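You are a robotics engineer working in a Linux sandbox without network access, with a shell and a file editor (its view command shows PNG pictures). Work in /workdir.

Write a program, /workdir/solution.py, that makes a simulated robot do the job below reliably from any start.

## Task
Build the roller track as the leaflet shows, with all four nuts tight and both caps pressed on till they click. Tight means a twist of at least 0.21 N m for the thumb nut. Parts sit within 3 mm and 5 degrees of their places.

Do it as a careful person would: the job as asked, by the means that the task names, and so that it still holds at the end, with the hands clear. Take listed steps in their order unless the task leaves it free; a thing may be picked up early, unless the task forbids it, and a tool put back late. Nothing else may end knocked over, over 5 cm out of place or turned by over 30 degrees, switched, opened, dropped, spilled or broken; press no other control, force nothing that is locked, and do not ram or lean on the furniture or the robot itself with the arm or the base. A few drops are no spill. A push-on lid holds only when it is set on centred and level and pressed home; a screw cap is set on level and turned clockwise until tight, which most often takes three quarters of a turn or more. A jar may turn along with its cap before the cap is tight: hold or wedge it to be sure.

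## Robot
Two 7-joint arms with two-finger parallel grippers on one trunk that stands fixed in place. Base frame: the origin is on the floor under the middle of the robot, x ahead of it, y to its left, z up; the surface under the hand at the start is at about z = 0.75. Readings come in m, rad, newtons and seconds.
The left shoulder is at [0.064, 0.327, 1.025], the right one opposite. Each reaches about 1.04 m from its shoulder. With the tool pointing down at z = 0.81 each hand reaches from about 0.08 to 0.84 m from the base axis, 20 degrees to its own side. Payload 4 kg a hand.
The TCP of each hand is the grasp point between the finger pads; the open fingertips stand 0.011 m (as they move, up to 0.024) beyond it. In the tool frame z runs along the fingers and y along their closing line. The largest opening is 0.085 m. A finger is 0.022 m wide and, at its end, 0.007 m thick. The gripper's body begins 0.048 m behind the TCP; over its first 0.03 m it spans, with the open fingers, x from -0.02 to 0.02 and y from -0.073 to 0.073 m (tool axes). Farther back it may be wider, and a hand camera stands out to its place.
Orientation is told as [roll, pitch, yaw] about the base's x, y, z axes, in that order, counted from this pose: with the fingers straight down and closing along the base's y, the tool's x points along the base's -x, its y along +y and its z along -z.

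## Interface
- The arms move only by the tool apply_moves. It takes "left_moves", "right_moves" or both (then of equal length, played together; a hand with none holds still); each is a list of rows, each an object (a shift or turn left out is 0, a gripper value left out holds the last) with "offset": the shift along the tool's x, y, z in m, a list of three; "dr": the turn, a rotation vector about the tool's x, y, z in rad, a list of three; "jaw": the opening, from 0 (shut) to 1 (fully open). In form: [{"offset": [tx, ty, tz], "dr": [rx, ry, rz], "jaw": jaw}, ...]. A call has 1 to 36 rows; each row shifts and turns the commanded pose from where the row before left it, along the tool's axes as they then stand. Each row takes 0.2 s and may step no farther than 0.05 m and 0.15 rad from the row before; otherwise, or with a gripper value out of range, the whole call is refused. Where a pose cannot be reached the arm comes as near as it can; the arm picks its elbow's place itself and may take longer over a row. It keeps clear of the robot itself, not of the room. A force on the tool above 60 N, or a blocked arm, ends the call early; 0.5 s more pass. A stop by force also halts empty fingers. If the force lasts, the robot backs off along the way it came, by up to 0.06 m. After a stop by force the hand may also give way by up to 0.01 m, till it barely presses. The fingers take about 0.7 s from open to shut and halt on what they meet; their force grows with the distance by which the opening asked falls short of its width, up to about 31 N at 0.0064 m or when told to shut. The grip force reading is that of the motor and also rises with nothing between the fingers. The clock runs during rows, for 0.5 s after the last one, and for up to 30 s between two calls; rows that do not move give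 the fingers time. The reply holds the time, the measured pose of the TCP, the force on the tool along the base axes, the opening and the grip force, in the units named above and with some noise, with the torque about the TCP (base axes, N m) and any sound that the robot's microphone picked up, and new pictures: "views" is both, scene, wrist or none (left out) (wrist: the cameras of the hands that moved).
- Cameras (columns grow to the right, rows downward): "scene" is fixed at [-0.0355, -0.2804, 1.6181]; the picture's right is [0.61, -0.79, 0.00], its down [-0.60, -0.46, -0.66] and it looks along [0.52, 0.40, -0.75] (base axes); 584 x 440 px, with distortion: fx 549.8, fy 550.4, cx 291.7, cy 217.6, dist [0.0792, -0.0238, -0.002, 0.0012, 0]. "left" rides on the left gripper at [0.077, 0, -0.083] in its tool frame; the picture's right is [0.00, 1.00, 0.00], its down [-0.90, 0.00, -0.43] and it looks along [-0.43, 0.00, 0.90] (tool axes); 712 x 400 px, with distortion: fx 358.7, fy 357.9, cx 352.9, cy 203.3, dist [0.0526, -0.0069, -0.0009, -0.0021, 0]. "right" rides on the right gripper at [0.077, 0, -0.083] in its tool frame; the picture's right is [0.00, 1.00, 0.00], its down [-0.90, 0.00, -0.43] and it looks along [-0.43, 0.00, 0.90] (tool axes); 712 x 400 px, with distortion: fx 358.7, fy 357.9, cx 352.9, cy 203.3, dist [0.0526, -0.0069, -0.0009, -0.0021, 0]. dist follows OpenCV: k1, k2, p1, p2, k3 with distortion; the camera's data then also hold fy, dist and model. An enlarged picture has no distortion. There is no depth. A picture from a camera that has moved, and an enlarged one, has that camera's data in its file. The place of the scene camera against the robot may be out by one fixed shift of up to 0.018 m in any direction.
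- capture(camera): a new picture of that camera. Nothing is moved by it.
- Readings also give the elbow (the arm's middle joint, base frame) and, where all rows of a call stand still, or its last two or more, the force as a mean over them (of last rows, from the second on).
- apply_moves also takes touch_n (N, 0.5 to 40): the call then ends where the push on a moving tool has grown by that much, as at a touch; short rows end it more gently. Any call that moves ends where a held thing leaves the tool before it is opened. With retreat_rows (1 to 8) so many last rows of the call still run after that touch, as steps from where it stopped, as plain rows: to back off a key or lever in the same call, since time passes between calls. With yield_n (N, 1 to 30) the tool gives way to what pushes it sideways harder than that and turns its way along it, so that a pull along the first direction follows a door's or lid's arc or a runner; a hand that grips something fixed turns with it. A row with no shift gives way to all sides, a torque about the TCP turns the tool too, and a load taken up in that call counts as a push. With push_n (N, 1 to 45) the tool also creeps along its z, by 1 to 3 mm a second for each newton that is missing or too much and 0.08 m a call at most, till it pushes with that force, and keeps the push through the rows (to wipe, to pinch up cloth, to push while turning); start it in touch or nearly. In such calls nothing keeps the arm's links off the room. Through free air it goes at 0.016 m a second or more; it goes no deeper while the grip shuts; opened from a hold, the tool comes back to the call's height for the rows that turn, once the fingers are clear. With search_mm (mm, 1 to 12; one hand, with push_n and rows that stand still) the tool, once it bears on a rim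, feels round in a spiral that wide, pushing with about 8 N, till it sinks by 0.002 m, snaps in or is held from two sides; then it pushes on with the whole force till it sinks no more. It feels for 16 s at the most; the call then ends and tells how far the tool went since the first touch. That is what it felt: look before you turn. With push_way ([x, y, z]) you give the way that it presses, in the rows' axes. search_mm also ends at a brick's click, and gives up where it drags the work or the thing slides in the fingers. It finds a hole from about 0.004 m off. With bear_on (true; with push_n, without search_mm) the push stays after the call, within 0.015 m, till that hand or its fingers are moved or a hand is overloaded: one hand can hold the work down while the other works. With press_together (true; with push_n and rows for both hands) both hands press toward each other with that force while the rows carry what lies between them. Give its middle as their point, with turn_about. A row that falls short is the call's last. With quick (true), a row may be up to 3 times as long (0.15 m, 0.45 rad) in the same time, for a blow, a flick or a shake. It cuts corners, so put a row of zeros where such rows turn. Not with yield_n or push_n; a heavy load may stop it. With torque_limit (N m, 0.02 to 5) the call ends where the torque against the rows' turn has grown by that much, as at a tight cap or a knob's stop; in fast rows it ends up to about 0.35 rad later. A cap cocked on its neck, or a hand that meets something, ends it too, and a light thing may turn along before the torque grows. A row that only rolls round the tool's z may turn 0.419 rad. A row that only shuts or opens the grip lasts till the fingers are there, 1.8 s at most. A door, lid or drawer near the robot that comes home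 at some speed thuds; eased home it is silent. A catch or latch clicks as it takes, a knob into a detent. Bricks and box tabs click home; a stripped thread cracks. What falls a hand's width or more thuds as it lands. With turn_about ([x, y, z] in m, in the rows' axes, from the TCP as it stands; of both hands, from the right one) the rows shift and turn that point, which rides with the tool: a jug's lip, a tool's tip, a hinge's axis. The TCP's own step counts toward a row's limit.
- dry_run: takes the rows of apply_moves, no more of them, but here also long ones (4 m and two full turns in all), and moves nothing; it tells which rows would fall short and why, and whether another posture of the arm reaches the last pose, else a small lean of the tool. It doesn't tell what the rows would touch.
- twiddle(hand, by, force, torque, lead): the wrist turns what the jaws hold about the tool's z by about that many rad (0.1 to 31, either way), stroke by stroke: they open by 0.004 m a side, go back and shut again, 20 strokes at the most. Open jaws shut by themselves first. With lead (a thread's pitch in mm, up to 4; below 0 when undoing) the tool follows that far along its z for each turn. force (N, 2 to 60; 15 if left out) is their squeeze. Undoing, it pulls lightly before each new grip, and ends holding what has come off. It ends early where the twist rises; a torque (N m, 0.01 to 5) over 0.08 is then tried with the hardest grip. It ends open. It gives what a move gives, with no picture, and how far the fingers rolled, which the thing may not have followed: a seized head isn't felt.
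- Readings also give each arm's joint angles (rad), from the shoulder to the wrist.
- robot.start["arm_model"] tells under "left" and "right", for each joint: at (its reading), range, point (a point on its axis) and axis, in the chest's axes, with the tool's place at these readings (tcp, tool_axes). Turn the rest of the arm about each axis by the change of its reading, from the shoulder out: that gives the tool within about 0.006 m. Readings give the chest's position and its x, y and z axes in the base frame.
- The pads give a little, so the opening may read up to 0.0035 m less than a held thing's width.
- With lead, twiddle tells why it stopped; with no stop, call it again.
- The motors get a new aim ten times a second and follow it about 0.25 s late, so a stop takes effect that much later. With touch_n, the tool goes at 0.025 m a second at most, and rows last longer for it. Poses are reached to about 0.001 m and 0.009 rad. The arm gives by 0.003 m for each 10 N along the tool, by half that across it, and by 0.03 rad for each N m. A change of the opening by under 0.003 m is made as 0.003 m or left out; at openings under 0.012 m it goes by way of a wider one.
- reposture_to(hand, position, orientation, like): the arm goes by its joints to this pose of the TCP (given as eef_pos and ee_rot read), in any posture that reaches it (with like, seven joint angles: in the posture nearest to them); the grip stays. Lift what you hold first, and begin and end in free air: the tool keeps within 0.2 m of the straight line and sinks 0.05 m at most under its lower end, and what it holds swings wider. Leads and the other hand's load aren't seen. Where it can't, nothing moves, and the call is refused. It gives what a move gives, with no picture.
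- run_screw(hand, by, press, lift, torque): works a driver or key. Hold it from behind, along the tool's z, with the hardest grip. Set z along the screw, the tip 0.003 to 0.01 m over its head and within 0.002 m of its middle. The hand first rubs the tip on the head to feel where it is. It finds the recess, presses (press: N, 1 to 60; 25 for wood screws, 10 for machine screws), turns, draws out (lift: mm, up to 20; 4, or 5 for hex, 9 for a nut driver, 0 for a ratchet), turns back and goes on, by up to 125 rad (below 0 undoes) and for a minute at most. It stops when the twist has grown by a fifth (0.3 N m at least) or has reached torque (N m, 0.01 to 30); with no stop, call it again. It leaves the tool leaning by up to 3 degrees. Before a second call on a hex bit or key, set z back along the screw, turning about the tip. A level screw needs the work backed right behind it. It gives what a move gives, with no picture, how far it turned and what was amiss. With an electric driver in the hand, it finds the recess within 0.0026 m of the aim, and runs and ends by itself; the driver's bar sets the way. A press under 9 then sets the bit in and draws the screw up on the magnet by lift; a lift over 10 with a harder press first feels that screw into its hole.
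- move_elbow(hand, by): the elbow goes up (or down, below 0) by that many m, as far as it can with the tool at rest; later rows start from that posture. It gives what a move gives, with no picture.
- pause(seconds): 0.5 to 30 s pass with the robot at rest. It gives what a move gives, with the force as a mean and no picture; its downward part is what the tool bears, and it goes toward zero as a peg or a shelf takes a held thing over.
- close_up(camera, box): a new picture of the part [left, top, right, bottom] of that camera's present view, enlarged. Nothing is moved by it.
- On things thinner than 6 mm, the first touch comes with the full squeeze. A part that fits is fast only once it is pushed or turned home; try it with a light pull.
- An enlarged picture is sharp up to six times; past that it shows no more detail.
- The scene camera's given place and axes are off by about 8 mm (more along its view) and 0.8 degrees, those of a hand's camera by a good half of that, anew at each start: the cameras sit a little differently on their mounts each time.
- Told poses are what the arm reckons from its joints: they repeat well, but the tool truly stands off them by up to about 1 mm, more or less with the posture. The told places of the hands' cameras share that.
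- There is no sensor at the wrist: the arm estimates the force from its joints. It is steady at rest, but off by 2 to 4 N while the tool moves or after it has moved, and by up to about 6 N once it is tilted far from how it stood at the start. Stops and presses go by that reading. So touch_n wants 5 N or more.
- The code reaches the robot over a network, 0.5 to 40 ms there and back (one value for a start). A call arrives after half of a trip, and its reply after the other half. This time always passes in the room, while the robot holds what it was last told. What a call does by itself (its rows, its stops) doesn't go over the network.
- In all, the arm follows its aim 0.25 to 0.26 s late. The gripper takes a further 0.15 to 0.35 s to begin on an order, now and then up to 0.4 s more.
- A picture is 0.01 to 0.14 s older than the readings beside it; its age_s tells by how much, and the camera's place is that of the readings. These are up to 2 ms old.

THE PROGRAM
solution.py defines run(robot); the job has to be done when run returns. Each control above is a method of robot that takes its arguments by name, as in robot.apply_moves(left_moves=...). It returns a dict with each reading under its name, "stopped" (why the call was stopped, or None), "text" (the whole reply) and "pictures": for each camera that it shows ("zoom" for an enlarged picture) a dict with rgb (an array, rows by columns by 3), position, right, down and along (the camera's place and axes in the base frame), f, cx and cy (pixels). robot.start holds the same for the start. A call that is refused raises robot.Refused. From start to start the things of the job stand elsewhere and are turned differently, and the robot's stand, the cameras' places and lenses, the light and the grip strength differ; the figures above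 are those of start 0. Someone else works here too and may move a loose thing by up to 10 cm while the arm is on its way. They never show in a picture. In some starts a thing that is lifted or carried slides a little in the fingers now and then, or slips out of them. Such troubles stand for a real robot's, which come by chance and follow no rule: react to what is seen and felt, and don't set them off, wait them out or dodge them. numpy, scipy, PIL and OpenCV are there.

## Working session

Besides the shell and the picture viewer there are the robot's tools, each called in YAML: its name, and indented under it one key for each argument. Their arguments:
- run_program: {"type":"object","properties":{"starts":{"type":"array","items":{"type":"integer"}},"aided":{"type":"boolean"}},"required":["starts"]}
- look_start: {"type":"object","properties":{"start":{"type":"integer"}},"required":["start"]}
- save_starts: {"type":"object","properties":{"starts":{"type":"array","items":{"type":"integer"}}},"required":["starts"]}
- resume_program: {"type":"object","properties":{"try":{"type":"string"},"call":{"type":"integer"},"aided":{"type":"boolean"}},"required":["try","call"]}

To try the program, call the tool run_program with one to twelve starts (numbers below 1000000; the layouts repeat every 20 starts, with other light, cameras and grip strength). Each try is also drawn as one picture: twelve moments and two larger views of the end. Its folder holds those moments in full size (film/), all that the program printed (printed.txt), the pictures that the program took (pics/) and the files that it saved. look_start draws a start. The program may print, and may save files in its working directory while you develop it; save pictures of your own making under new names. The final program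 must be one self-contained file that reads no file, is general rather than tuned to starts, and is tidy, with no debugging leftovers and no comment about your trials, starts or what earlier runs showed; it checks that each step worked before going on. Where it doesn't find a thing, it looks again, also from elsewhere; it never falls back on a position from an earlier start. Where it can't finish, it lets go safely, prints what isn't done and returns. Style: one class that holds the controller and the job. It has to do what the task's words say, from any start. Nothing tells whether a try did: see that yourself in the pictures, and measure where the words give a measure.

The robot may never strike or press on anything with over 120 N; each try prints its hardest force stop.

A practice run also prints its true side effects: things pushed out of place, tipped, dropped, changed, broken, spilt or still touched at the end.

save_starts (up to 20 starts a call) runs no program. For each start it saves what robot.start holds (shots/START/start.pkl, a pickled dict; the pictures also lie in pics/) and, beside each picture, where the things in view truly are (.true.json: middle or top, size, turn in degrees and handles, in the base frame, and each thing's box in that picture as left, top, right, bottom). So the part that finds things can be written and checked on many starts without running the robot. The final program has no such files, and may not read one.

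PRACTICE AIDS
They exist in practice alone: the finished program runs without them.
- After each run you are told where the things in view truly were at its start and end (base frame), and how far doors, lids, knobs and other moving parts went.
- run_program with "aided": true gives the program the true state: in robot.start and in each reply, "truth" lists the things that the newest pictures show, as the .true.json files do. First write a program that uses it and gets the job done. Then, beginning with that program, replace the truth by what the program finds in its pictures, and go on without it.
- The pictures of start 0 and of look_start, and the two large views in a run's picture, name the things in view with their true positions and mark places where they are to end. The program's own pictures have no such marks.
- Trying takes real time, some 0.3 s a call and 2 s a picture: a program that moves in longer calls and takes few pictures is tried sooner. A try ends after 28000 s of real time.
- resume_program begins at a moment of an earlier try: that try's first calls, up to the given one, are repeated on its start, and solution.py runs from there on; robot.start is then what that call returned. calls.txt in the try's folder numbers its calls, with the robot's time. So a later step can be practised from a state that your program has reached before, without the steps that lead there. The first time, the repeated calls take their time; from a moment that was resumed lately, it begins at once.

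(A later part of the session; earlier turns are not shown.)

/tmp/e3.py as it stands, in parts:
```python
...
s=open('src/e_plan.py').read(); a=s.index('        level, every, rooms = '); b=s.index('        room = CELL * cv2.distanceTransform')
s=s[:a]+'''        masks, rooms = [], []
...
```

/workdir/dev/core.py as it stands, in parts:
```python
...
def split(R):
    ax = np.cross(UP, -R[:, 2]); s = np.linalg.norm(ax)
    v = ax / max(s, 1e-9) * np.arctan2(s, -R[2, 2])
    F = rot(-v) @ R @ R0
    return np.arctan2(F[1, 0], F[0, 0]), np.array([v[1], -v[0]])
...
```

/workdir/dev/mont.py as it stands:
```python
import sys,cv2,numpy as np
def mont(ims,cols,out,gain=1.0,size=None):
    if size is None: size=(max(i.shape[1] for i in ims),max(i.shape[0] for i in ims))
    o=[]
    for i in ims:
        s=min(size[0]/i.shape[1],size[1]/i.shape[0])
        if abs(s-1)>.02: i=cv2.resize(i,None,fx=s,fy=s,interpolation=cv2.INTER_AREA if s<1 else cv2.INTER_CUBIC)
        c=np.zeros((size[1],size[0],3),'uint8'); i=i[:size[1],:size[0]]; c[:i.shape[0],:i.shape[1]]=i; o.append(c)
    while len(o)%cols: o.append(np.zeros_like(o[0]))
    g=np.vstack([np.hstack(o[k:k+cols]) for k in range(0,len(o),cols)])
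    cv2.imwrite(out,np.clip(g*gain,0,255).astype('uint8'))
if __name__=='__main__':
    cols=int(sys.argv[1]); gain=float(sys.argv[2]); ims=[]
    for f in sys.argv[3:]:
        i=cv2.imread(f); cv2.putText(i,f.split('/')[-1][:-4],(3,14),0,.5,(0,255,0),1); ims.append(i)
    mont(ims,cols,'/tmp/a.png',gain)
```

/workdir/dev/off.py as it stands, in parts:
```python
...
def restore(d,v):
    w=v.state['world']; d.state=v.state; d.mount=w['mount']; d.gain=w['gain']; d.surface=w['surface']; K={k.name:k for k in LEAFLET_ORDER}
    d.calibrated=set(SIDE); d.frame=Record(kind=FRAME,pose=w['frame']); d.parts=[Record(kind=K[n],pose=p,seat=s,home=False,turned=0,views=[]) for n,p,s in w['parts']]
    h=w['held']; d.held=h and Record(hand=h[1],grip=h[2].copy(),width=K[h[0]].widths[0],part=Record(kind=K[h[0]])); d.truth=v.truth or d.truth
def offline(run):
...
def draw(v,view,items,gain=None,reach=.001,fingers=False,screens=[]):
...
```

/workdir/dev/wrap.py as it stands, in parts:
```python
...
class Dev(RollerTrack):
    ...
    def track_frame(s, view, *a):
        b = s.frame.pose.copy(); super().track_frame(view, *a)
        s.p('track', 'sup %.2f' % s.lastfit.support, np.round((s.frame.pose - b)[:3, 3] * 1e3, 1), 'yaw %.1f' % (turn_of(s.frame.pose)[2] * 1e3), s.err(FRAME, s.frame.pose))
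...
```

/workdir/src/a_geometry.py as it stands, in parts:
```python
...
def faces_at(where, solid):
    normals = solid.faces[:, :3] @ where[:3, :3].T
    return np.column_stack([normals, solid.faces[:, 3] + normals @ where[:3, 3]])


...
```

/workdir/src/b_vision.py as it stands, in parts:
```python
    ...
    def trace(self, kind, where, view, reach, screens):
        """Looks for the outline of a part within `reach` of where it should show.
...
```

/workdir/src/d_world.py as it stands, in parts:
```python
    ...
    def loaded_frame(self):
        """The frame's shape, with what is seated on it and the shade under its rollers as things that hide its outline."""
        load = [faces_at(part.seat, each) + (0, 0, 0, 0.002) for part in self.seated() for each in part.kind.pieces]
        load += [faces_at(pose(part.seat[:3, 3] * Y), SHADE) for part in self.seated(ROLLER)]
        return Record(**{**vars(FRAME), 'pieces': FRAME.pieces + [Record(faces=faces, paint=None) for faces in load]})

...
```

run_program:
  starts: [43,44,45,46,47,48,50,51,54,56,57,58]
  aided: true

```text
start 43: the program ran to its end; ended at 1552 s after 504 calls; force stops 0; side effects: none; picture: runs/014_start43/film.png
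truly, at the start (base frame, m): track frame middle [0.66, 0.075, 0.797], turned -90.0 degrees; steel roller middle [0.47, 0.375, 0.774], turned 0.0 degrees; steel roller middle [0.524, 0.375, 0.774], turned 0.0 degrees; steel roller middle [0.578, 0.375, 0.774], turned 0.0 degrees; steel roller middle [0.632, 0.375, 0.774], turned 0.0 degrees; steel roller middle [0.686, 0.375, 0.774], turned 0.0 degrees; steel roller middle [0.74, 0.375, 0.774], turned 0.0 degrees; guide rail middle [0.52, 0.08, 0.765], turned -90.0 degrees; guide rail middle [0.468, 0.08, 0.765], turned -90.0 degrees; end stop middle [0.762, -0.13, 0.773], turned 90.0 degrees; thumb nut middle [0.512, -0.131, 0.766], turned -175.0 degrees; thumb nut middle [0.699, -0.341, 0.758], turned 95.0 degrees; peg cap middle [0.481, -0.236, 0.766], turned 161.0 degrees; thumb nut middle [0.607, -0.159, 0.766], turned 169.0 degrees; thumb nut middle [0.465, -0.111, 0.766], turned -138.0 degrees; peg cap middle [0.79, -0.328, 0.758], turned -158.0 degrees
truly, at the end (base frame, m): track frame middle [0.57, 0.077, 0.797], turned -86.0 degrees; steel roller middle [0.563, 0.216, 0.792], turned -86.0 degrees; steel roller middle [0.566, 0.166, 0.792], turned -86.0 degrees; steel roller middle [0.569, 0.116, 0.792], turned -86.0 degrees; steel roller middle [0.579, -0.033, 0.792], turned -86.0 degrees; steel roller middle [0.575, 0.017, 0.792], turned -86.0 degrees; steel roller middle [0.572, 0.067, 0.792], turned -86.0 degrees; guide rail middle [0.483, 0.086, 0.805], turned -86.0 degrees; guide rail middle [0.654, 0.096, 0.805], turned -86.0 degrees; end stop middle [0.58, -0.076, 0.813], turned 94.0 degrees; thumb nut middle [0.49, -0.013, 0.82], turned -94.0 degrees; thumb nut middle [0.66, -0.003,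 0.82], turned 9.0 degrees; peg cap middle [0.534, -0.079, 0.836], turned -155.0 degrees; thumb nut middle [0.478, 0.186, 0.82], turned 166.0 degrees; thumb nut middle [0.647, 0.197, 0.82], turned 123.0 degrees; peg cap middle [0.624, -0.073, 0.836], turned -180.0 degrees
truly, parts that move: flat sock carton first long base flap turns from 90 (shut) to 0 (open) degrees: 0 at the start, 0 to 0 on the way, 0 at the end; flat cup carton second long base flap turns from 90 (shut) to 0 (open) degrees: 0 at the start, 0 to 0 on the way, 0 at the end
sim 1552.1 real 2912 calls 504

start 44: the program ran to its end; ended at 1633 s after 558 calls; force stops 0; side effects: none; picture: runs/014_start44/film.png
truly, at the start (base frame, m): track frame middle [0.71, -0.075, 0.797], turned -90.0 degrees; steel roller middle [0.52, 0.225, 0.774], turned 0.0 degrees; steel roller middle [0.574, 0.225, 0.774], turned 0.0 degrees; steel roller middle [0.628, 0.225, 0.774], turned 0.0 degrees; steel roller middle [0.682, 0.225, 0.774], turned 0.0 degrees; steel roller middle [0.736, 0.225, 0.774], turned 0.0 degrees; steel roller middle [0.79, 0.225, 0.774], turned 0.0 degrees; guide rail middle [0.57, -0.07, 0.765], turned -90.0 degrees; guide rail middle [0.518, -0.07, 0.765], turned -90.0 degrees; end stop middle [0.582, -0.316, 0.773], turned -34.0 degrees; thumb nut middle [0.859, -0.222, 0.758], turned 149.0 degrees; thumb nut middle [0.784, -0.442, 0.766], turned -83.0 degrees; peg cap middle [0.726, -0.338, 0.766], turned -23.0 degrees; thumb nut middle [0.812, -0.382, 0.766], turned -177.0 degrees; thumb nut middle [0.498, -0.352, 0.766], turned 52.0 degrees; peg cap middle [0.643, -0.414, 0.766], turned 28.0 degrees
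truly, at the end (base frame, m): track frame middle [0.609, -0.07, 0.797], turned -83.0 degrees; steel roller middle [0.593, 0.069, 0.792], turned 97.0 degrees; steel roller middle [0.6, 0.02, 0.792], turned -83.0 degrees; steel roller middle [0.606, -0.03, 0.792], turned -83.0 degrees; steel roller middle [0.619, -0.129, 0.792], turned -83.0 degrees; steel roller middle [0.625, -0.179, 0.792], turned -82.0 degrees; steel roller middle [0.612, -0.08, 0.792], turned -82.0 degrees; guide rail middle [0.522, -0.065, 0.805], turned -83.0 degrees; guide rail middle [0.692, -0.044, 0.805], turned -83.0 degrees; end stop middle [0.629, -0.222, 0.813], turned -83.0 degrees; thumb nut middle [0.536, -0.165, 0.82], turned 114.0 degrees; thumb nut middle [0.679, 0.055, 0.82], turned -25.0 degrees; peg cap middle [0.584, -0.227, 0.836], turned 5.0 degrees; thumb nut middle [0.704, -0.143, 0.82], turned 176.0 degrees; thumb nut middle [0.51, 0.033, 0.82], turned -31.0 degrees; peg cap middle [0.673, -0.216, 0.836], turned 42.0 degrees
At 562 s: the fingers did not close on the thumb nut as they should.
sim 1633.2 real 3079 calls 558

start 45: the program ran to its end; ended at 1673 s after 602 calls; force stops 0; side effects: none; picture: runs/014_start45/film.png
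truly, at the start (base frame, m): track frame middle [0.668, 0.078, 0.797], turned -90.0 degrees; steel roller middle [0.479, 0.379, 0.774], turned 0.0 degrees; steel roller middle [0.533, 0.379, 0.774], turned 0.0 degrees; steel roller middle [0.587, 0.378, 0.774], turned 0.0 degrees; steel roller middle [0.641, 0.378, 0.774], turned 0.0 degrees; steel roller middle [0.695, 0.378, 0.774], turned 0.0 degrees; steel roller middle [0.749, 0.378, 0.774], turned 0.0 degrees; guide rail middle [0.528, 0.084, 0.765], turned -90.0 degrees; guide rail middle [0.476, 0.084, 0.765], turned -90.0 degrees; end stop middle [0.793, -0.232, 0.771], turned -145.0 degrees; thumb nut middle [0.705, -0.126, 0.766], turned 81.0 degrees; thumb nut middle [0.566, -0.312, 0.766], turned 12.0 degrees; peg cap middle [0.509, -0.09, 0.766], turned 51.0 degrees; thumb nut middle [0.556, -0.151, 0.766], turned 119.0 degrees; thumb nut middle [0.751, -0.338, 0.758], turned -25.0 degrees; peg cap middle [0.453, -0.191, 0.766], turned 79.0 degrees
truly, at the end (base frame, m): track frame middle [0.573, 0.078, 0.797], turned -89.0 degrees; steel roller middle [0.573, 0.218, 0.792], turned 90.0 degrees; steel roller middle [0.574, 0.168, 0.792], turned -90.0 degrees; steel roller middle [0.574, 0.118, 0.792], turned -90.0 degrees; steel roller middle [0.576, -0.032, 0.792], turned -89.0 degrees; steel roller middle [0.575, 0.018, 0.792], turned 91.0 degrees; steel roller middle [0.574, 0.068, 0.792], turned -89.0 degrees; guide rail middle [0.487, 0.093, 0.805], turned -90.0 degrees; guide rail middle [0.658, 0.094, 0.805], turned -90.0 degrees; end stop middle [0.574, -0.075, 0.813], turned -89.0 degrees; thumb nut middle [0.487, 0.192, 0.82], turned -14.0 degrees; thumb nut middle [0.659, -0.006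, 0.82], turned 26.0 degrees; thumb nut middle [0.657, 0.194, 0.82], turned -5.0 degrees; peg cap middle [0.619, -0.074, 0.836], turned 80.0 degrees
truly, parts that move: flat sock carton first long base flap turns from 90 (shut) to 0 (open) degrees: 0 at the start, 0 to 0 on the way, 0 at the end
At 131 s: the roller is not where it was.
At 287 s: the roller is not where it was.
At 625 s: the thumb nut is not in its seat.
sim 1673.2 real 3000 calls 602

start 46: the program ran to its end; ended at 1608 s after 555 calls; force stops 0; side effects: none; picture: runs/014_start46/film.png
truly, at the start (base frame, m): track frame middle [0.71, -0.025, 0.797], turned -90.0 degrees; steel roller middle [0.52, 0.275, 0.774], turned 0.0 degrees; steel roller middle [0.574, 0.275, 0.774], turned 0.0 degrees; steel roller middle [0.628, 0.275, 0.774], turned 0.0 degrees; steel roller middle [0.682, 0.275, 0.774], turned 0.0 degrees; steel roller middle [0.736, 0.275, 0.774], turned 0.0 degrees; steel roller middle [0.79, 0.275, 0.774], turned 0.0 degrees; guide rail middle [0.57, -0.02, 0.765], turned -90.0 degrees; guide rail middle [0.518, -0.02, 0.765], turned -90.0 degrees; end stop middle [0.685, -0.248, 0.773], turned -90.0 degrees; thumb nut middle [0.791, -0.264, 0.766], turned 6.0 degrees; thumb nut middle [0.508, -0.413, 0.766], turned -62.0 degrees; peg cap middle [0.551, -0.246, 0.766], turned -91.0 degrees; thumb nut middle [0.522, -0.302, 0.766], turned -166.0 degrees; thumb nut middle [0.839, -0.359, 0.758], turned 11.0 degrees; peg cap middle [0.741, -0.374, 0.766], turned 52.0 degrees
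truly, at the end (base frame, m): track frame middle [0.611, -0.019, 0.797], turned -88.0 degrees; steel roller middle [0.608, 0.121, 0.792], turned -88.0 degrees; steel roller middle [0.61, 0.071, 0.792], turned -88.0 degrees; steel roller middle [0.614, -0.029, 0.792], turned -88.0 degrees; steel roller middle [0.618, -0.128, 0.792], turned -88.0 degrees; steel roller middle [0.616, -0.079, 0.792], turned -88.0 degrees; steel roller middle [0.612, 0.021, 0.792], turned -88.0 degrees; guide rail middle [0.526, -0.006, 0.805], turned -88.0 degrees; guide rail middle [0.697, -0.001, 0.805], turned -88.0 degrees; end stop middle [0.617, -0.172, 0.813], turned -88.0 degrees; thumb nut middle [0.522, 0.093, 0.82], turned -16.0 degrees; thumb nut middle [0.7, -0.1, 0.82], turned -66.0 degrees; thumb nut middle [0.692, 0.099, 0.82], turned 20.0 degrees; peg cap middle [0.663, -0.17, 0.836], turned 119.0 degrees
At 314 s: there is no way to grip the guide rail as it lies.
At 534 s: the fingers did not close on the thumb nut as they should.
sim 1607.7 real 3196 calls 555

start 47: the program ran to its end; ended at 1443 s after 459 calls; force stops 0; side effects: none; picture: runs/014_start47/film.png
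truly, at the start (base frame, m): track frame middle [0.51, 0.025, 0.797], turned -90.0 degrees; steel roller middle [0.32, 0.325, 0.774], turned 0.0 degrees; steel roller middle [0.374, 0.325, 0.774], turned 0.0 degrees; steel roller middle [0.428, 0.325, 0.774], turned 0.0 degrees; steel roller middle [0.482, 0.325, 0.774], turned 0.0 degrees; steel roller middle [0.536, 0.325, 0.774], turned 0.0 degrees; steel roller middle [0.59, 0.325, 0.774], turned 0.0 degrees; guide rail middle [0.37, 0.03, 0.765], turned -90.0 degrees; guide rail middle [0.318, 0.03, 0.765], turned -90.0 degrees; end stop middle [0.481, -0.167, 0.773], turned 88.0 degrees; thumb nut middle [0.429, -0.28, 0.766], turned -117.0 degrees; thumb nut middle [0.282, -0.158, 0.761], turned 122.0 degrees; peg cap middle [0.657, -0.207, 0.758], turned -79.0 degrees; thumb nut middle [0.656, -0.139, 0.758], turned 10.0 degrees; thumb nut middle [0.314, -0.359, 0.766], turned -75.0 degrees; peg cap middle [0.441, -0.366, 0.766], turned 123.0 degrees
truly, at the end (base frame, m): track frame middle [0.51, 0.025, 0.797], turned -90.0 degrees; steel roller middle [0.509, 0.164, 0.792], turned -90.0 degrees; steel roller middle [0.51, 0.115, 0.792], turned 90.0 degrees; steel roller middle [0.51, 0.065, 0.792], turned -90.0 degrees; steel roller middle [0.51, -0.035, 0.792], turned -90.0 degrees; steel roller middle [0.51, -0.086, 0.792], turned -90.0 degrees; steel roller middle [0.509, 0.015, 0.792], turned -90.0 degrees; guide rail middle [0.426, 0.039, 0.805], turned -90.0 degrees; guide rail middle [0.595, 0.041, 0.805], turned -90.0 degrees; end stop middle [0.51, -0.128, 0.813], turned 90.0 degrees; thumb nut middle [0.595, -0.06, 0.82], turned -177.0 degrees; thumb nut middle [0.425, 0.14, 0.82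], turned -60.0 degrees; thumb nut middle [0.425, -0.06, 0.82], turned -112.0 degrees; thumb nut middle [0.595, 0.14, 0.82], turned -67.0 degrees; peg cap middle [0.555, -0.128, 0.836], turned -174.0 degrees; marker pen middle [0.605, 0.525, 0.759], turned 7.0 degrees
truly, parts that move: flat cup carton first short base flap turns from 90 (shut) to 0 (open) degrees: 0.1 at the start, 0.1 to 0.1 on the way, 0.1 at the end
At 1299 s: the right hand did not get where it was going (stopped in row 10 (right hand): the held thing left the tool; the commanded pose is now the measured one).
sim 1443.1 real 2617 calls 459

start 48: the program ran to its end; ended at 1618 s after 551 calls; force stops 0; side effects: none; picture: runs/014_start48/film.png
truly, at the start (base frame, m): track frame middle [0.51, 0.025, 0.797], turned -90.0 degrees; steel roller middle [0.32, 0.325, 0.774], turned 0.0 degrees; steel roller middle [0.374, 0.325, 0.774], turned 0.0 degrees; steel roller middle [0.428, 0.325, 0.774], turned 0.0 degrees; steel roller middle [0.482, 0.325, 0.774], turned 0.0 degrees; steel roller middle [0.536, 0.325, 0.774], turned 0.0 degrees; steel roller middle [0.59, 0.325, 0.774], turned 0.0 degrees; guide rail middle [0.37, 0.03, 0.765], turned -90.0 degrees; guide rail middle [0.318, 0.03, 0.765], turned -90.0 degrees; end stop middle [0.38, -0.2, 0.773], turned 60.0 degrees; thumb nut middle [0.549, -0.276, 0.766], turned -57.0 degrees; thumb nut middle [0.495, -0.363, 0.766], turned -166.0 degrees; peg cap middle [0.436, -0.286, 0.766], turned -19.0 degrees; thumb nut middle [0.635, -0.23, 0.758], turned -106.0 degrees; thumb nut middle [0.325, -0.324, 0.766], turned 51.0 degrees; peg cap middle [0.631, -0.318, 0.758], turned 167.0 degrees
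truly, at the end (base frame, m): track frame middle [0.51, 0.024, 0.797], turned -90.0 degrees; steel roller middle [0.508, 0.164, 0.792], turned -90.0 degrees; steel roller middle [0.511, 0.114, 0.792], turned 90.0 degrees; steel roller middle [0.51, 0.015, 0.792], turned -90.0 degrees; steel roller middle [0.51, -0.085, 0.792], turned -90.0 degrees; steel roller middle [0.509, -0.035, 0.792], turned -90.0 degrees; steel roller middle [0.51, 0.064, 0.792], turned -90.0 degrees; guide rail middle [0.425, 0.039, 0.805], turned -90.0 degrees; guide rail middle [0.594, 0.04, 0.805], turned -90.0 degrees; end stop middle [0.511, -0.129, 0.813], turned 89.0 degrees; thumb nut middle [0.425, 0.139, 0.82], turned -86.0 degrees; thumb nut middle [0.595, 0.139, 0.82], turned 24.0 degrees; peg cap middle [0.465, -0.129, 0.836], turned -90.0 degrees; thumb nut middle [0.425, -0.061, 0.82], turned 154.0 degrees; thumb nut middle [0.595, -0.061, 0.82], turned 66.0 degrees; peg cap middle [0.555, -0.129, 0.836], turned 175.0 degrees
truly, parts that move: flat cup carton second long base flap turns from 90 (shut) to 0 (open) degrees: 0 at the start, 0 to 0 on the way, 0 at the end; flat cup carton first long base flap turns from 90 (shut) to 0 (open) degrees: 0 at the start, 0 to 0 on the way, 0 at the end; flat cup carton first short base flap turns from 90 (shut) to 0 (open) degrees: 0.1 at the start, 0.1 to 0.1 on the way, 0.1 at the end
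At 334 s: the guide rail does not go into its seat.
At 524 s: the right hand did not get where it was going (stopped in row 9 (right hand): the held thing left the tool; the commanded pose is now the measured one).
sim 1617.5 real 2914 calls 551

start 50: the program ran to its end; ended at 1410 s after 445 calls; force stops 0; side effects: none; picture: runs/014_start50/film.png
truly, at the start (base frame, m): track frame middle [0.56, 0.125, 0.797], turned -90.0 degrees; steel roller middle [0.37, 0.425, 0.774], turned 0.0 degrees; steel roller middle [0.424, 0.425, 0.774], turned 0.0 degrees; steel roller middle [0.478, 0.425, 0.774], turned 0.0 degrees; steel roller middle [0.532, 0.425, 0.774], turned 0.0 degrees; steel roller middle [0.586, 0.425, 0.774], turned 0.0 degrees; steel roller middle [0.64, 0.425, 0.774], turned 0.0 degrees; guide rail middle [0.42, 0.13, 0.765], turned -90.0 degrees; guide rail middle [0.368, 0.13, 0.765], turned -90.0 degrees; end stop middle [0.535, -0.098, 0.773], turned -90.0 degrees; thumb nut middle [0.411, -0.125, 0.766], turned 9.0 degrees; thumb nut middle [0.478, -0.228, 0.766], turned 28.0 degrees; peg cap middle [0.517, -0.16, 0.766], turned 104.0 degrees; thumb nut middle [0.556, -0.141, 0.766], turned -73.0 degrees; thumb nut middle [0.469, -0.289, 0.758], turned 45.0 degrees; peg cap middle [0.655, -0.208, 0.766], turned -101.0 degrees
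truly, at the end (base frame, m): track frame middle [0.56, 0.125, 0.797], turned -90.0 degrees; steel roller middle [0.56, 0.265, 0.792], turned -90.0 degrees; steel roller middle [0.56, 0.215, 0.792], turned -90.0 degrees; steel roller middle [0.56, 0.115, 0.792], turned -90.0 degrees; steel roller middle [0.559, 0.015, 0.792], turned -90.0 degrees; steel roller middle [0.56, 0.065, 0.792], turned -90.0 degrees; steel roller middle [0.561, 0.165, 0.792], turned -90.0 degrees; guide rail middle [0.475, 0.141, 0.805], turned -90.0 degrees; guide rail middle [0.646, 0.139, 0.805], turned -90.0 degrees; end stop middle [0.56, -0.029, 0.813], turned -90.0 degrees; thumb nut middle [0.645, 0.04, 0.82], turned -73.0 degrees; peg cap middle [0.515, -0.028, 0.836], turned 70.0 degrees; thumb nut middle [0.475, 0.04, 0.82], turned -13.0 degrees; peg cap middle [0.605, -0.028, 0.836], turned -165.0 degrees; marker pen middle [0.655, 0.625, 0.759], turned 7.0 degrees
truly, parts that move: used tissue carton first long base flap turns from 90 (shut) to 0 (open) degrees: -9.8 at the start, -9.8 to -9.8 on the way, -9.8 at the end; flat sock carton first long base flap turns from 90 (shut) to 0 (open) degrees: 0 at the start, 0 to 0 on the way, 0 at the end
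At 396 s: the thumb nut is not where it was.
sim 1409.8 real 2684 calls 445

start 51: the program ran to its end; ended at 1335 s after 416 calls; force stops 0; side effects: none; picture: runs/014_start51/film.png
truly, at the start (base frame, m): track frame middle [0.51, -0.075, 0.797], turned -90.0 degrees; steel roller middle [0.32, 0.225, 0.774], turned 0.0 degrees; steel roller middle [0.374, 0.225, 0.774], turned 0.0 degrees; steel roller middle [0.428, 0.225, 0.774], turned 0.0 degrees; steel roller middle [0.482, 0.225, 0.774], turned 0.0 degrees; steel roller middle [0.536, 0.225, 0.774], turned 0.0 degrees; steel roller middle [0.59, 0.225, 0.774], turned 0.0 degrees; guide rail middle [0.37, -0.07, 0.765], turned -90.0 degrees; guide rail middle [0.318, -0.07, 0.765], turned -90.0 degrees; end stop middle [0.471, -0.313, 0.773], turned -99.0 degrees; thumb nut middle [0.321, -0.304, 0.766], turned 45.0 degrees; thumb nut middle [0.441, -0.469, 0.766], turned 101.0 degrees; peg cap middle [0.509, -0.373, 0.766], turned -142.0 degrees; thumb nut middle [0.379, -0.25, 0.766], turned -46.0 degrees; thumb nut middle [0.63, -0.486, 0.758], turned -145.0 degrees; track leaflet middle [0.768, 0.134, 0.883], turned -88.0 degrees
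truly, at the end (base frame, m): track frame middle [0.51, -0.075, 0.797], turned -90.0 degrees; steel roller middle [0.509, 0.065, 0.792], turned -90.0 degrees; steel roller middle [0.511, 0.015, 0.792], turned -90.0 degrees; steel roller middle [0.51, -0.035, 0.792], turned -90.0 degrees; steel roller middle [0.509, -0.135, 0.792], turned -90.0 degrees; steel roller middle [0.509, -0.185, 0.792], turned -90.0 degrees; guide rail middle [0.425, -0.059, 0.805], turned -90.0 degrees; guide rail middle [0.595, -0.061, 0.805], turned -90.0 degrees; end stop middle [0.511, -0.228, 0.813], turned -90.0 degrees; thumb nut middle [0.425, 0.04, 0.82], turned 44.0 degrees; thumb nut middle [0.425, -0.16, 0.82], turned 34.0 degrees; thumb nut middle [0.595, 0.04, 0.82], turned -70.0 degrees; peg cap middle [0.555, -0.228, 0.836], turned -142.0 degrees; new tape roll middle [0.605, 0.515, 0.774], turned -90.0 degrees; marker pen middle [0.605, 0.425, 0.759], turned 7.0 degrees
truly, parts that move: used tissue carton first short base flap turns from 90 (shut) to 0 (open) degrees: -8.8 at the start, -8.8 to -8.8 on the way, -8.8 at the end; flat cup carton first short base flap turns from 90 (shut) to 0 (open) degrees: 0.1 at the start, 0.1 to 0.1 on the way, 0.1 at the end; flat sock carton first long base flap turns from 90 (shut) to 0 (open) degrees: 0 at the start, 0 to 0 on the way, 0 at the end
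sim 1335.0 real 2604 calls 416

start 54: the program ran to its end; ended at 1662 s after 570 calls; force stops 0; side effects: none; picture: runs/014_start54/film.png
truly, at the start (base frame, m): track frame middle [0.56, 0.125, 0.797], turned -90.0 degrees; steel roller middle [0.37, 0.425, 0.774], turned 0.0 degrees; steel roller middle [0.424, 0.425, 0.774], turned 0.0 degrees; steel roller middle [0.478, 0.425, 0.774], turned 0.0 degrees; steel roller middle [0.532, 0.425, 0.774], turned 0.0 degrees; steel roller middle [0.586, 0.425, 0.774], turned 0.0 degrees; steel roller middle [0.64, 0.425, 0.774], turned 0.0 degrees; guide rail middle [0.42, 0.13, 0.765], turned -90.0 degrees; guide rail middle [0.368, 0.13, 0.765], turned -90.0 degrees; end stop middle [0.622, -0.146, 0.773], turned -52.0 degrees; thumb nut middle [0.526, -0.135, 0.766], turned -139.0 degrees; thumb nut middle [0.525, -0.279, 0.759], turned 174.0 degrees; peg cap middle [0.521, -0.07, 0.766], turned 106.0 degrees; thumb nut middle [0.699, -0.047, 0.758], turned 40.0 degrees; thumb nut middle [0.414, -0.212, 0.766], turned 28.0 degrees; peg cap middle [0.42, -0.252, 0.766], turned -179.0 degrees
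truly, at the end (base frame, m): track frame middle [0.56, 0.125, 0.797], turned -90.0 degrees; steel roller middle [0.56, 0.265, 0.792], turned -90.0 degrees; steel roller middle [0.56, 0.215, 0.792], turned -90.0 degrees; steel roller middle [0.56, 0.165, 0.792], turned -90.0 degrees; steel roller middle [0.56, 0.066, 0.792], turned -90.0 degrees; steel roller middle [0.56, 0.016, 0.792], turned -90.0 degrees; steel roller middle [0.559, 0.115, 0.792], turned -90.0 degrees; guide rail middle [0.475, 0.14, 0.805], turned -90.0 degrees; guide rail middle [0.644, 0.14, 0.805], turned -90.0 degrees; end stop middle [0.56, -0.028, 0.813], turned -90.0 degrees; thumb nut middle [0.474, 0.24, 0.82], turned -140.0 degrees; thumb nut middle [0.645, 0.04, 0.82], turned -152.0 degrees; peg cap middle [0.515, -0.028, 0.836], turned 57.0 degrees; thumb nut middle [0.475, 0.04, 0.82], turned 14.0 degrees; thumb nut middle [0.644, 0.24, 0.82], turned -44.0 degrees; peg cap middle [0.605, -0.028, 0.836], turned -132.0 degrees
At 388 s: the left hand did not get where it was going (stopped in row 7 (left hand): the held thing left the tool; the commanded pose is now the measured one).
At 506 s: the left hand did not get where it was going (stopped in row 29 (left hand): the held thing left the tool; the commanded pose is now the measured one).
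At 674 s: the right hand did not get where it was going (None).
sim 1661.7 real 3083 calls 570

start 56: the program ran to its end; ended at 1405 s after 455 calls; force stops 0; side effects: none; picture: runs/014_start56/film.png
truly, at the start (base frame, m): track frame middle [0.614, -0.008, 0.797], turned -90.0 degrees; steel roller middle [0.425, 0.293, 0.774], turned 0.0 degrees; steel roller middle [0.479, 0.293, 0.774], turned 0.0 degrees; steel roller middle [0.533, 0.292, 0.774], turned 0.0 degrees; steel roller middle [0.587, 0.292, 0.774], turned 0.0 degrees; steel roller middle [0.641, 0.292, 0.774], turned 0.0 degrees; steel roller middle [0.695, 0.292, 0.774], turned 0.0 degrees; guide rail middle [0.474, -0.002, 0.765], turned -90.0 degrees; guide rail middle [0.422, -0.002, 0.765], turned -90.0 degrees; end stop middle [0.589, -0.231, 0.773], turned -90.0 degrees; thumb nut middle [0.66, -0.288, 0.766], turned 180.0 degrees; thumb nut middle [0.556, -0.381, 0.766], turned -73.0 degrees; peg cap middle [0.581, -0.293, 0.766], turned 88.0 degrees; thumb nut middle [0.461, -0.252, 0.766], turned 172.0 degrees; thumb nut middle [0.406, -0.336, 0.766], turned 95.0 degrees; peg cap middle [0.428, -0.438, 0.758], turned 172.0 degrees
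truly, at the end (base frame, m): track frame middle [0.614, -0.007, 0.797], turned -90.0 degrees; steel roller middle [0.614, 0.133, 0.792], turned -91.0 degrees; steel roller middle [0.615, 0.083, 0.792], turned -90.0 degrees; steel roller middle [0.615, 0.033, 0.792], turned -90.0 degrees; steel roller middle [0.614, -0.117, 0.792], turned -90.0 degrees; guide rail middle [0.53, 0.008, 0.805], turned -90.0 degrees; guide rail middle [0.7, 0.008, 0.805], turned -90.0 degrees; end stop middle [0.614, -0.161, 0.813], turned -90.0 degrees; thumb nut middle [0.529, -0.092, 0.82], turned 82.0 degrees; thumb nut middle [0.53, 0.108, 0.82], turned 171.0 degrees; thumb nut middle [0.7, 0.107, 0.82], turned 94.0 degrees; peg cap middle [0.659, -0.16, 0.836], turned -118.0 degrees
At 261 s: the fingers met something above the guide rail.
sim 1405.2 real 2643 calls 455

start 57: the program ran to its end; ended at 1462 s after 460 calls; force stops 0; side effects: none; picture: runs/014_start57/film.png
truly, at the start (base frame, m): track frame middle [0.56, 0.025, 0.797], turned -90.0 degrees; steel roller middle [0.37, 0.325, 0.774], turned 0.0 degrees; steel roller middle [0.424, 0.325, 0.774], turned 0.0 degrees; steel roller middle [0.478, 0.325, 0.774], turned 0.0 degrees; steel roller middle [0.532, 0.325, 0.774], turned 0.0 degrees; steel roller middle [0.586, 0.325, 0.774], turned 0.0 degrees; steel roller middle [0.64, 0.325, 0.774], turned 0.0 degrees; guide rail middle [0.42, 0.03, 0.765], turned -90.0 degrees; guide rail middle [0.368, 0.03, 0.765], turned -90.0 degrees; end stop middle [0.396, -0.208, 0.773], turned -97.0 degrees; thumb nut middle [0.689, -0.137, 0.758], turned -38.0 degrees; thumb nut middle [0.686, -0.378, 0.758], turned 65.0 degrees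; peg cap middle [0.539, -0.214, 0.766], turned 111.0 degrees; thumb nut middle [0.708, -0.21, 0.758], turned -29.0 degrees; thumb nut middle [0.372, -0.357, 0.766], turned -4.0 degrees; peg cap middle [0.489, -0.322, 0.766], turned 93.0 degrees
truly, at the end (base frame, m): track frame middle [0.561, 0.025, 0.797], turned -90.0 degrees; steel roller middle [0.561, 0.165, 0.792], turned 90.0 degrees; steel roller middle [0.56, 0.115, 0.792], turned -90.0 degrees; steel roller middle [0.559, 0.065, 0.792], turned -90.0 degrees; steel roller middle [0.56, -0.085, 0.792], turned -90.0 degrees; steel roller middle [0.561, -0.035, 0.792], turned -90.0 degrees; steel roller middle [0.561, 0.015, 0.792], turned -90.0 degrees; guide rail middle [0.476, 0.04, 0.805], turned -90.0 degrees; guide rail middle [0.646, 0.041, 0.805], turned -90.0 degrees; end stop middle [0.56, -0.128, 0.813], turned -90.0 degrees; thumb nut middle [0.476, -0.06, 0.82], turned -163.0 degrees; thumb nut middle [0.646, -0.06, 0.82], turned -122.0 degrees; peg cap middle [0.516, -0.128, 0.836], turned 31.0 degrees; thumb nut middle [0.476, 0.14, 0.82], turned -66.0 degrees; thumb nut middle [0.646, 0.14, 0.82], turned 2.0 degrees; peg cap middle [0.606, -0.128, 0.836], turned 58.0 degrees
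At 1342 s: the cap is not where it was.
sim 1462.5 real 2755 calls 460

start 58: the program ran to its end; ended at 2686 s after 1215 calls; force stops 0; side effects: none; picture: runs/014_start58/film.png
truly, at the start (base frame, m): track frame middle [0.61, 0.075, 0.797], turned -90.0 degrees; steel roller middle [0.42, 0.375, 0.774], turned 0.0 degrees; steel roller middle [0.474, 0.375, 0.774], turned 0.0 degrees; steel roller middle [0.528, 0.375, 0.774], turned 0.0 degrees; steel roller middle [0.582, 0.375, 0.774], turned 0.0 degrees; steel roller middle [0.636, 0.375, 0.774], turned 0.0 degrees; steel roller middle [0.69, 0.375, 0.774], turned 0.0 degrees; guide rail middle [0.47, 0.08, 0.765], turned -90.0 degrees; guide rail middle [0.418, 0.08, 0.765], turned -90.0 degrees; end stop middle [0.692, -0.152, 0.773], turned -85.0 degrees; thumb nut middle [0.673, -0.205, 0.766], turned -5.0 degrees; thumb nut middle [0.43, -0.292, 0.766], turned 160.0 degrees; peg cap middle [0.745, -0.069, 0.758], turned 144.0 degrees; thumb nut middle [0.729, -0.217, 0.759], turned 26.0 degrees; thumb nut middle [0.729, -0.286, 0.759], turned -10.0 degrees; peg cap middle [0.412, -0.338, 0.758], turned -97.0 degrees
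truly, at the end (base frame, m): track frame middle [0.572, 0.076, 0.797], turned -89.0 degrees; steel roller middle [0.57, 0.216, 0.792], turned -89.0 degrees; steel roller middle [0.57, 0.166, 0.792], turned -89.0 degrees; steel roller middle [0.573, 0.117, 0.792], turned -89.0 degrees; steel roller middle [0.575, 0.017, 0.792], turned -89.0 degrees; steel roller middle [0.576, -0.033, 0.792], turned -89.0 degrees; steel roller middle [0.574, 0.066, 0.792], turned 91.0 degrees; guide rail middle [0.486, 0.09, 0.805], turned -89.0 degrees; guide rail middle [0.657, 0.093, 0.805], turned -89.0 degrees; end stop middle [0.575, -0.077, 0.813], turned -89.0 degrees; thumb nut middle [0.489, -0.011, 0.82], turned -111.0 degrees; thumb nut middle [0.654, 0.193, 0.82], turned -180.0 degrees; peg cap middle [0.745, -0.069, 0.758], turned 144.0 degrees; thumb nut middle [0.484, 0.189, 0.82], turned 48.0 degrees; thumb nut middle [0.659, -0.006, 0.82], turned 8.0 degrees; peg cap middle [0.53, -0.078, 0.836], turned -40.0 degrees
truly, parts that move: flat sock carton first long base flap turns from 90 (shut) to 0 (open) degrees: 0 at the start, 0 to 0 on the way, 0 at the end; flat cup carton second long base flap turns from 90 (shut) to 0 (open) degrees: 0 at the start, 0 to 0 on the way, 0 at the end; used tissue carton first long base flap turns from 90 (shut) to 0 (open) degrees: -9.8 at the start, -9.8 to -9.8 on the way, -9.8 at the end
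At 177 s: the roller does not go into its seat.
At 277 s: the roller does not go into its seat.
At 370 s: the roller does not go into its seat.
At 462 s: the roller does not go into its seat.
At 556 s: the roller does not go into its seat.
At 650 s: the roller does not go into its seat.
At 742 s: the roller does not go into its seat.
At 836 s: the roller does not go into its seat.
At 932 s: the roller does not go into its seat.
At 1026 s: the roller does not go into its seat.
At 1122 s: the roller does not go into its seat.
At 1215 s: the roller does not go into its seat.
At 1301 s: the roller does not go into its seat.
At 2598 s: there is no way to grip the cap as it lies.
At 2674 s: the cap is not where it was.
Not done: 2 of 2 caps.
sim 2685.8 real 4436 calls 1215
```

```bash
cd /workdir; cat dev/ev.sh dev/calls.sh; dev/ev.sh 014_start58 '.' 200 | sed -n '1,3p;18,50p'
```

```text
#!/bin/bash
# events of a run: ev.sh RUN [grep pattern] [width]
grep -v '^#[0-9]* t[0-9]*     ' /workdir/runs/$1/trace.txt | grep -E "${2:-.}" | sed 's/ true yaw/ ty/; s/np.float64//g; s/array//g; s/  */ /g' | cut -c1-${3:-170}
#!/bin/bash
# calls.sh RUN first last [width]
awk -v a=$2 -v b=$3 '{n=substr($1,2)+0; if(n>=a&&n<=b)print}' /workdir/runs/$1/trace.txt | sed -E 's/  */ /g; s/ true yaw.*//; s/array//g; s/Mz [-0-9.]* //' | cut -c1-${4:-230}
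#27 t39 calib right [-4.9 -1.7 -3.9] [-10. -3.2 -1.2] sup 0.70 frame [0.6104 0.074 0.7573] z[0. 0. 1.] x[1. 0.001] err [ 0.4 -1. -0.2] ty -90.0 tilt 0
#55 t85 calib left [-3.8 0.4 16.3] [ 4.8 7.3 -0.3] sup 0.68 frame [0.6104 0.0739 0.7573] z[0. 0. 1.] x[ 1. -0.] err [ 0.4 -1.1 -0.2] ty -90.0 tilt 0
#55 t85 survey frame [0.6104 0.0739 0.7573] z[0. 0. 1.] x[ 1. -0.] err [ 0.4 -1.1 -0.2] ty -90.0 tilt 0 [('rolle', [0.78, 0.77, 0.76, 0.76, 0.75, 0.7]), ('guide', [0.96, 0.88]), ('thumb', [0.95, 0.93,
#90 t152 track sup 0.94 [-0.9 -0.8 0. ] yaw -2.2 err [ 0.4 -0.7 -0.2] ty -90.0 tilt 0
#91 t152 confirm True sup 0.81 [ 0.3 -0.1 0.3] roller [0.6105 0.0142 0.7916] z[ 1. -0. -0.01] x[-0.01 -0. ] err [ 0.5 -0.8 -0.4] ty -90.0 tilt 90
#91 t152 plan roller {} 0.1s ('left', 0.52, 'pick', ([-90., 0., 0.]), 'place', ([180., -0., 0.]), 'grip', ([ 0. , 0. , 12.6]), 0.011)
#91 t152 plan roller {} 0.1s ('left', 0.52, 'pick', ([-90., 0., 0.]), 'place', ([180., -0., 0.]), 'grip', ([ 0. , 0. , 12.6]), 0.011)
#94 t156 identify sup 0.80 last 0.74 spill 0.05 roller [0.6906 0.3741 0.7742] z[0. 1. 0.] x[0. 0.] err [ 0.6 -0.9 0.2] ty 0.0 tilt 90
#94 t156 plan roller {} 0.1s ('left', 0.42, 'pick', ([-90., 0., -0.]), 'place', ([180., -0., 0.]), 'grip', ([ 0. , 0. , 12.6]), 0.011)
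#102 t169 inhand sup [0.66 0.66 0.66 0.66 0.66 0.66 0.66] [ 0.9 0.2 -0.1] [-0. 0. 0.] roller [0.6116 0.0647 0.8154] z[-1. 0. -0.] x[ 0. -0.] err [ 0.6 -0.3 0.4] ty 168.0 tilt 90
#103 t169 track sup 0.82 [ 0.6 -3.5 -0. ] yaw -0.3 err [ 1. -4.2 -0.2] ty -90.0 tilt 0
#106 t172 inhand sup [0.76 0.76 0.76 0.76 0.76 0.76 0.76] [ 0.1 0.3 -0. ] [-0. -0. 1.] roller [0.6095 0.0576 0.814 ] z[-1. 0. 0.] x[-0.002 -0. ] err [ 0.5 -0.4 0. ] ty -158.0 tilt 90
#107 t172 track sup 0.86 [ 0.1 -1.3 -0. ] yaw -0.2 err [ 1.1 -5.5 -0.2] ty -90.0 tilt 0
#110 t175 inhand sup [0.69 0.69 0.69 0.69 0.69 0.69 0.67] [-0.1 0.3 -0. ] [-0. -0. 1.] roller [0.6098 0.057 0.8141] z[-1. 0. -0.] x[ 0. -0.] err [ 0.8 -1. 0.1] ty -145.0 tilt 90
#111 t175 track sup 0.83 [ 0.1 -0.1 -0. ] yaw -1.0 err [ 1.2 -5.7 -0.2] ty -90.0 tilt 0
#112 t177 TROUBLE the roller does not go into its seat
#149 t233 review True sup 0.80 [-0.4 0.3 1.2] roller [ 0.6102 -0.0356 0.7925] z[ 1. -0. 0.] x[0.004 0. ] err [ 0.2 -0.6 0.5] ty -90.0 tilt 90
#149 t233 review True sup 0.76 [0.2 0.5 1.3] roller [0.6107 0.0146 0.7926] z[ 1. -0. 0.] x[0.002 0. ] err [ 0.7 -0.4 0.6] ty -90.0 tilt 90
#149 t233 survey frame [0.6106 0.0741 0.7573] z[0. 0. 1.] x[1. 0.] err [ 0.6 -0.9 -0.2] ty -90.0 tilt 0 [('rolle', [0.76, 0.75, 0.74, 0.73]), ('guide', [0.94, 0.93]), ('thumb', [0.95, 0.91, 0.87, 0.85
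#149 t233 plan roller {} 0.1s ('left', 0.48, 'pick', ([90., 0., 0.]), 'place', ([-180., -0., 0.]), 'grip', ([-0. , -0. , 12.6]), 0.011)
#149 t233 plan roller {} 0.1s ('left', 0.48, 'pick', ([90., 0., 0.]), 'place', ([-180., -0., 0.]), 'grip', ([-0. , -0. , 12.6]), 0.011)
#152 t257 identify sup 0.80 last 0.80 spill 0.04 roller [0.6908 0.3737 0.7741] z[-0. 1. 0.] x[-0. 0.] err [ 0.8 -0.3 0.1] ty 0.0 tilt 90
#152 t257 plan roller {} 0.1s ('left', 0.42, 'pick', ([90., 0., 0.]), 'place', ([-180., -0., 0.]), 'grip', ([ 0. , 0. , 12.6]), 0.011)
#160 t269 inhand sup [0.59 0.07 0.59 0.59 0.59 0.56 0.56] [-0.7 0.4 0.2] [ 0. -0. 1.] roller [0.609 0.0623 0.8151] z[-1. 0. -0.] x[-0. -0.003] err [ 0. -0.7 0.1] ty 90.0 tilt 90
#161 t269 track sup 0.78 [ 0.4 -3.4 -0. ] yaw 2.6 err [ 0.9 -4.4 -0.2] ty -90.0 tilt 0
#164 t272 inhand sup [0.69 0.59 0.69 0.69 0.69 0.35 0.35] [ 0.3 0.3 -0.2] [-0. 0. 1.] roller [0.6107 0.0588 0.814 ] z[-1. 0. 0.] x[-0.001 -0.003] err [ 0.7 -1.2 0. ] ty 110.0 tilt 90
#165 t272 track sup 0.80 [ 0.5 -0.7 -0. ] yaw 2.0 err [ 1.5 -5.1 -0.2] ty -90.0 tilt 0
#168 t275 inhand sup [0.65 0.11 0.08 0.65 0.65 0.51 0.56] [ 0.2 0. -0.1] [-0. 0. -0.] roller [0.6105 0.0577 0.8131] z[-1. -0. -0.] x[ 0.002 -0.002] err [ 0.5 -1.3 0.1] ty 174.0 tilt 91
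#169 t275 track sup 0.86 [ 0.1 -0.2 -0. ] yaw 1.9 err [ 1.5 -5.3 -0.2] ty -90.0 tilt 0
#170 t277 TROUBLE the roller does not go into its seat
#207 t325 review True sup 0.73 [-0.1 0.2 1. ] roller [ 0.6105 -0.0359 0.7923] z[ 1. -0. 0.01] x[ 0.006 -0. ] err [ 0.5 -0.9 0.3] ty -90.0 tilt 90
#207 t325 review True sup 0.74 [0.5 0.4 0.9] roller [0.6112 0.0143 0.7922] z[ 1. -0. 0.] x[ 0.005 -0. ] err [ 1.2 -0.7 0.2] ty -90.0 tilt 90
#207 t325 survey frame [0.6107 0.0739 0.7573] z[0. 0. 1.] x[ 1. -0.] err [ 0.7 -1.1 -0.2] ty -90.0 tilt 0 [('rolle', [0.77, 0.77, 0.72, 0.68]), ('guide', [0.94, 0.87]), ('thumb', [0.95, 0.92, 0.91, 0.
#207 t325 plan roller {} 0.1s ('left', 0.5, 'pick', ([90., 0., 0.]), 'place', ([180., -0., 0.]), 'grip', ([-0. , 0. , 12.6]), 0.011)
#207 t325 plan roller {} 0.1s ('left', 0.5, 'pick', ([90., 0., 0.]), 'place', ([180., -0., 0.]), 'grip', ([-0. , 0. , 12.6]), 0.011)
#210 t350 identify sup 0.80 last 0.81 spill 0.03 roller [0.6912 0.3737 0.7738] z[-0. 1. 0.] x[-0. 0.] err [ 0.2 -0.3 -0.2] ty 0.0 tilt 90
```

```bash
cd /workdir; cat > /tmp/x2.py <<'E'
exec(open('/workdir/dev/off.py').read())
d,V=offline('014_start58'); N={v.n:v for v in V if v.n in (103,161,107)}; del V
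pickle.dump(N,open('/tmp/n58.pkl','wb'))
ims=[]
v=N[103]; restore(d,v); sc=[faces_at(v.tool @ d.held.grip, each) for each in d.held.part.kind.pieces]
ims.append(draw(d,v,[(d.loaded_frame(),d.frame.pose)],screens=sc)); d.track_frame(v)
ims.append(draw(d,v,[(d.loaded_frame(),d.frame.pose)],screens=sc)); ims.append(draw(d,v,[]))
mont(ims,2,'/tmp/a.png')
E
python3 /tmp/x2.py 2>&1 | cut -c1-230
```

```text
#0 t169 track sup 0.82 [ 0.6 -3.5 -0. ] yaw -0.3 err [ 1.  -4.2 -0.2] true yaw -90.0 tilt 0
```

View /tmp/a.png

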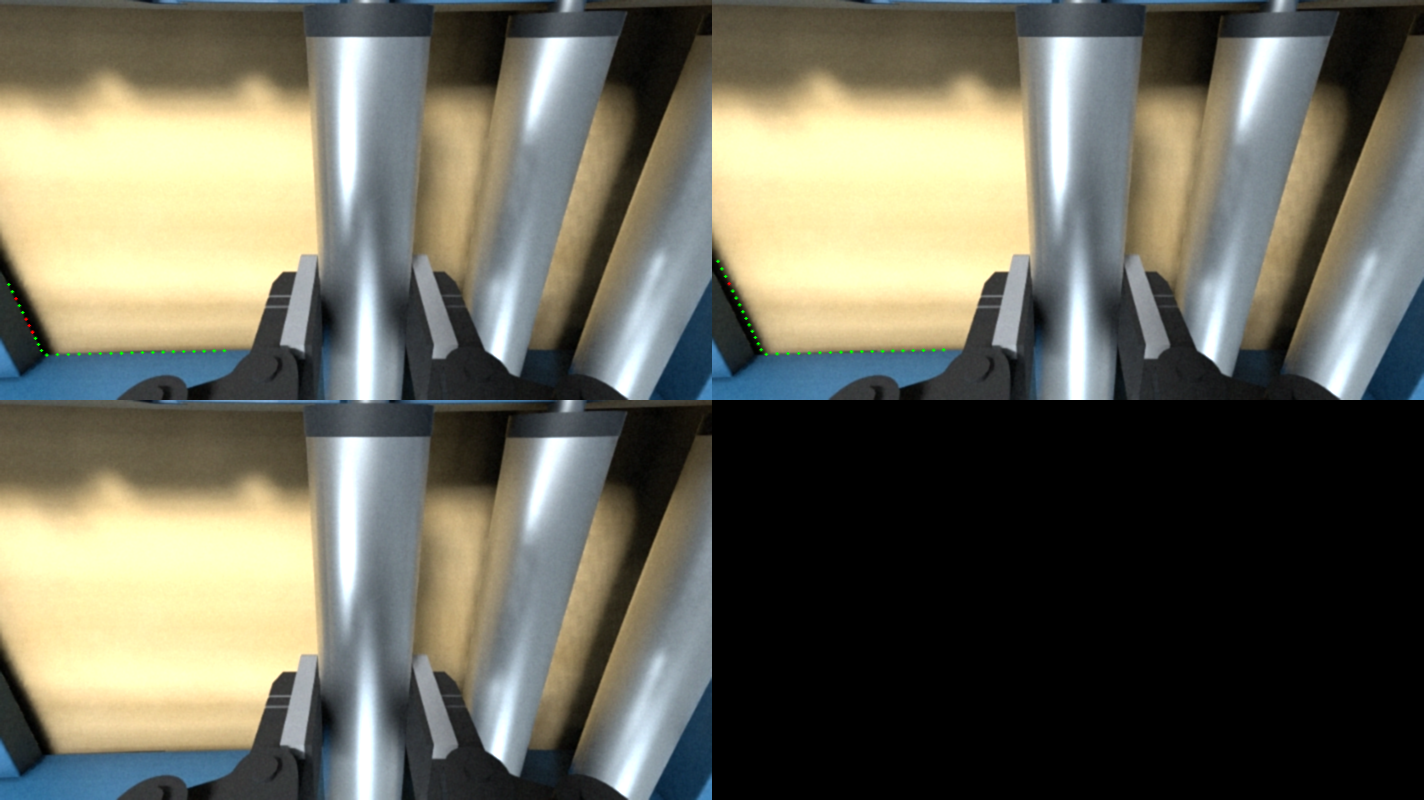

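```bash
cd /workdir; cat > dev/trk.py <<'E'
import re,glob,sys,numpy as np
for f in sorted(glob.glob(f'/workdir/runs/{sys.argv[1]}_*/trace.txt')):
    E=[];bad=[];low=0
    for l in open(f):
        m=re.match(r'#(\d+) t\d+ track sup (\S+) \[(.*?)\] yaw (\S+) err \[(.*?)\]',l)
        if m:
            e=np.array(m[5].split(),float)[:2]; s=np.array(m[3].split(),float)[:2]; E.append(e); low+=float(m[2])<.55
            if np.linalg.norm(s)>1.3: bad.append((int(m[1]),s.tolist(),e.tolist()))
    E=np.array(E); print(f.split('/')[-2],len(E),'low',low,'med',np.median(E,0).round(1),'sd',E.std(0).round(2),str(bad[:5]).replace(' ',''))
E
python3 dev/trk.py 014 | cut -c1-260
```

```text
014_start43 38 low 10 med [ 0.8 -0.8] sd [0.35 0.5 ] []
014_start44 38 low 9 med [-0.2  0.2] sd [0.37 0.39] [(90,[-0.4,1.3],[-0.9,1.5])]
014_start45 38 low 10 med [0.4 0.4] sd [0.34 0.37] [(119,[1.3,0.4],[1.4,0.9]),(137,[0.2,-1.3],[1.3,-0.8]),(142,[-0.7,1.4],[0.5,0.6])]
014_start46 38 low 10 med [0.8 0.4] sd [0.24 0.42] [(90,[-0.0,1.4],[0.8,0.7])]
014_start47 38 low 12 med [-0.8 -0.1] sd [0.26 0.59] [(67,[0.0,-1.7],[-0.5,-1.4]),(283,[0.5,1.6],[-0.3,0.9])]
014_start48 41 low 11 med [-0.6  0.1] sd [0.68 0.77] [(67,[-1.1,-0.7],[-1.4,-0.9]),(108,[-0.2,-1.8],[-0.8,-1.7]),(164,[1.2,0.8],[-0.0,-1.3]),(236,[-1.5,-0.0],[-2.1,0.3]),(275,[1.7,-0.6],[-0.3,-0.3])]
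014_start50 38 low 11 med [ 0.7 -0.7] sd [0.61 0.73] [(67,[0.6,1.5],[0.8,0.5])]
014_start51 38 low 8 med [-0.3  0.8] sd [0.51 0.38] [(146,[-1.9,-0.4],[-1.4,0.6])]
014_start54 39 low 12 med [-0.2  1. ] sd [0.22 0.26] []
014_start56 38 low 12 med [0.3 1.2] sd [0.25 0.38] []
014_start57 38 low 10 med [ 0.2 -0.7] sd [0.32 0.38] []
014_start58 75 low 10 med [ 1.2 -4.5] sd [0.66 2.26] [(103,[0.6,-3.5],[1.0,-4.2]),(107,[0.1,-1.3],[1.1,-5.5]),(161,[0.4,-3.4],[0.9,-4.4]),(219,[0.8,-3.7],[1.5,-4.8]),(277,[0.6,-3.5],[1.3,-4.6])]
```

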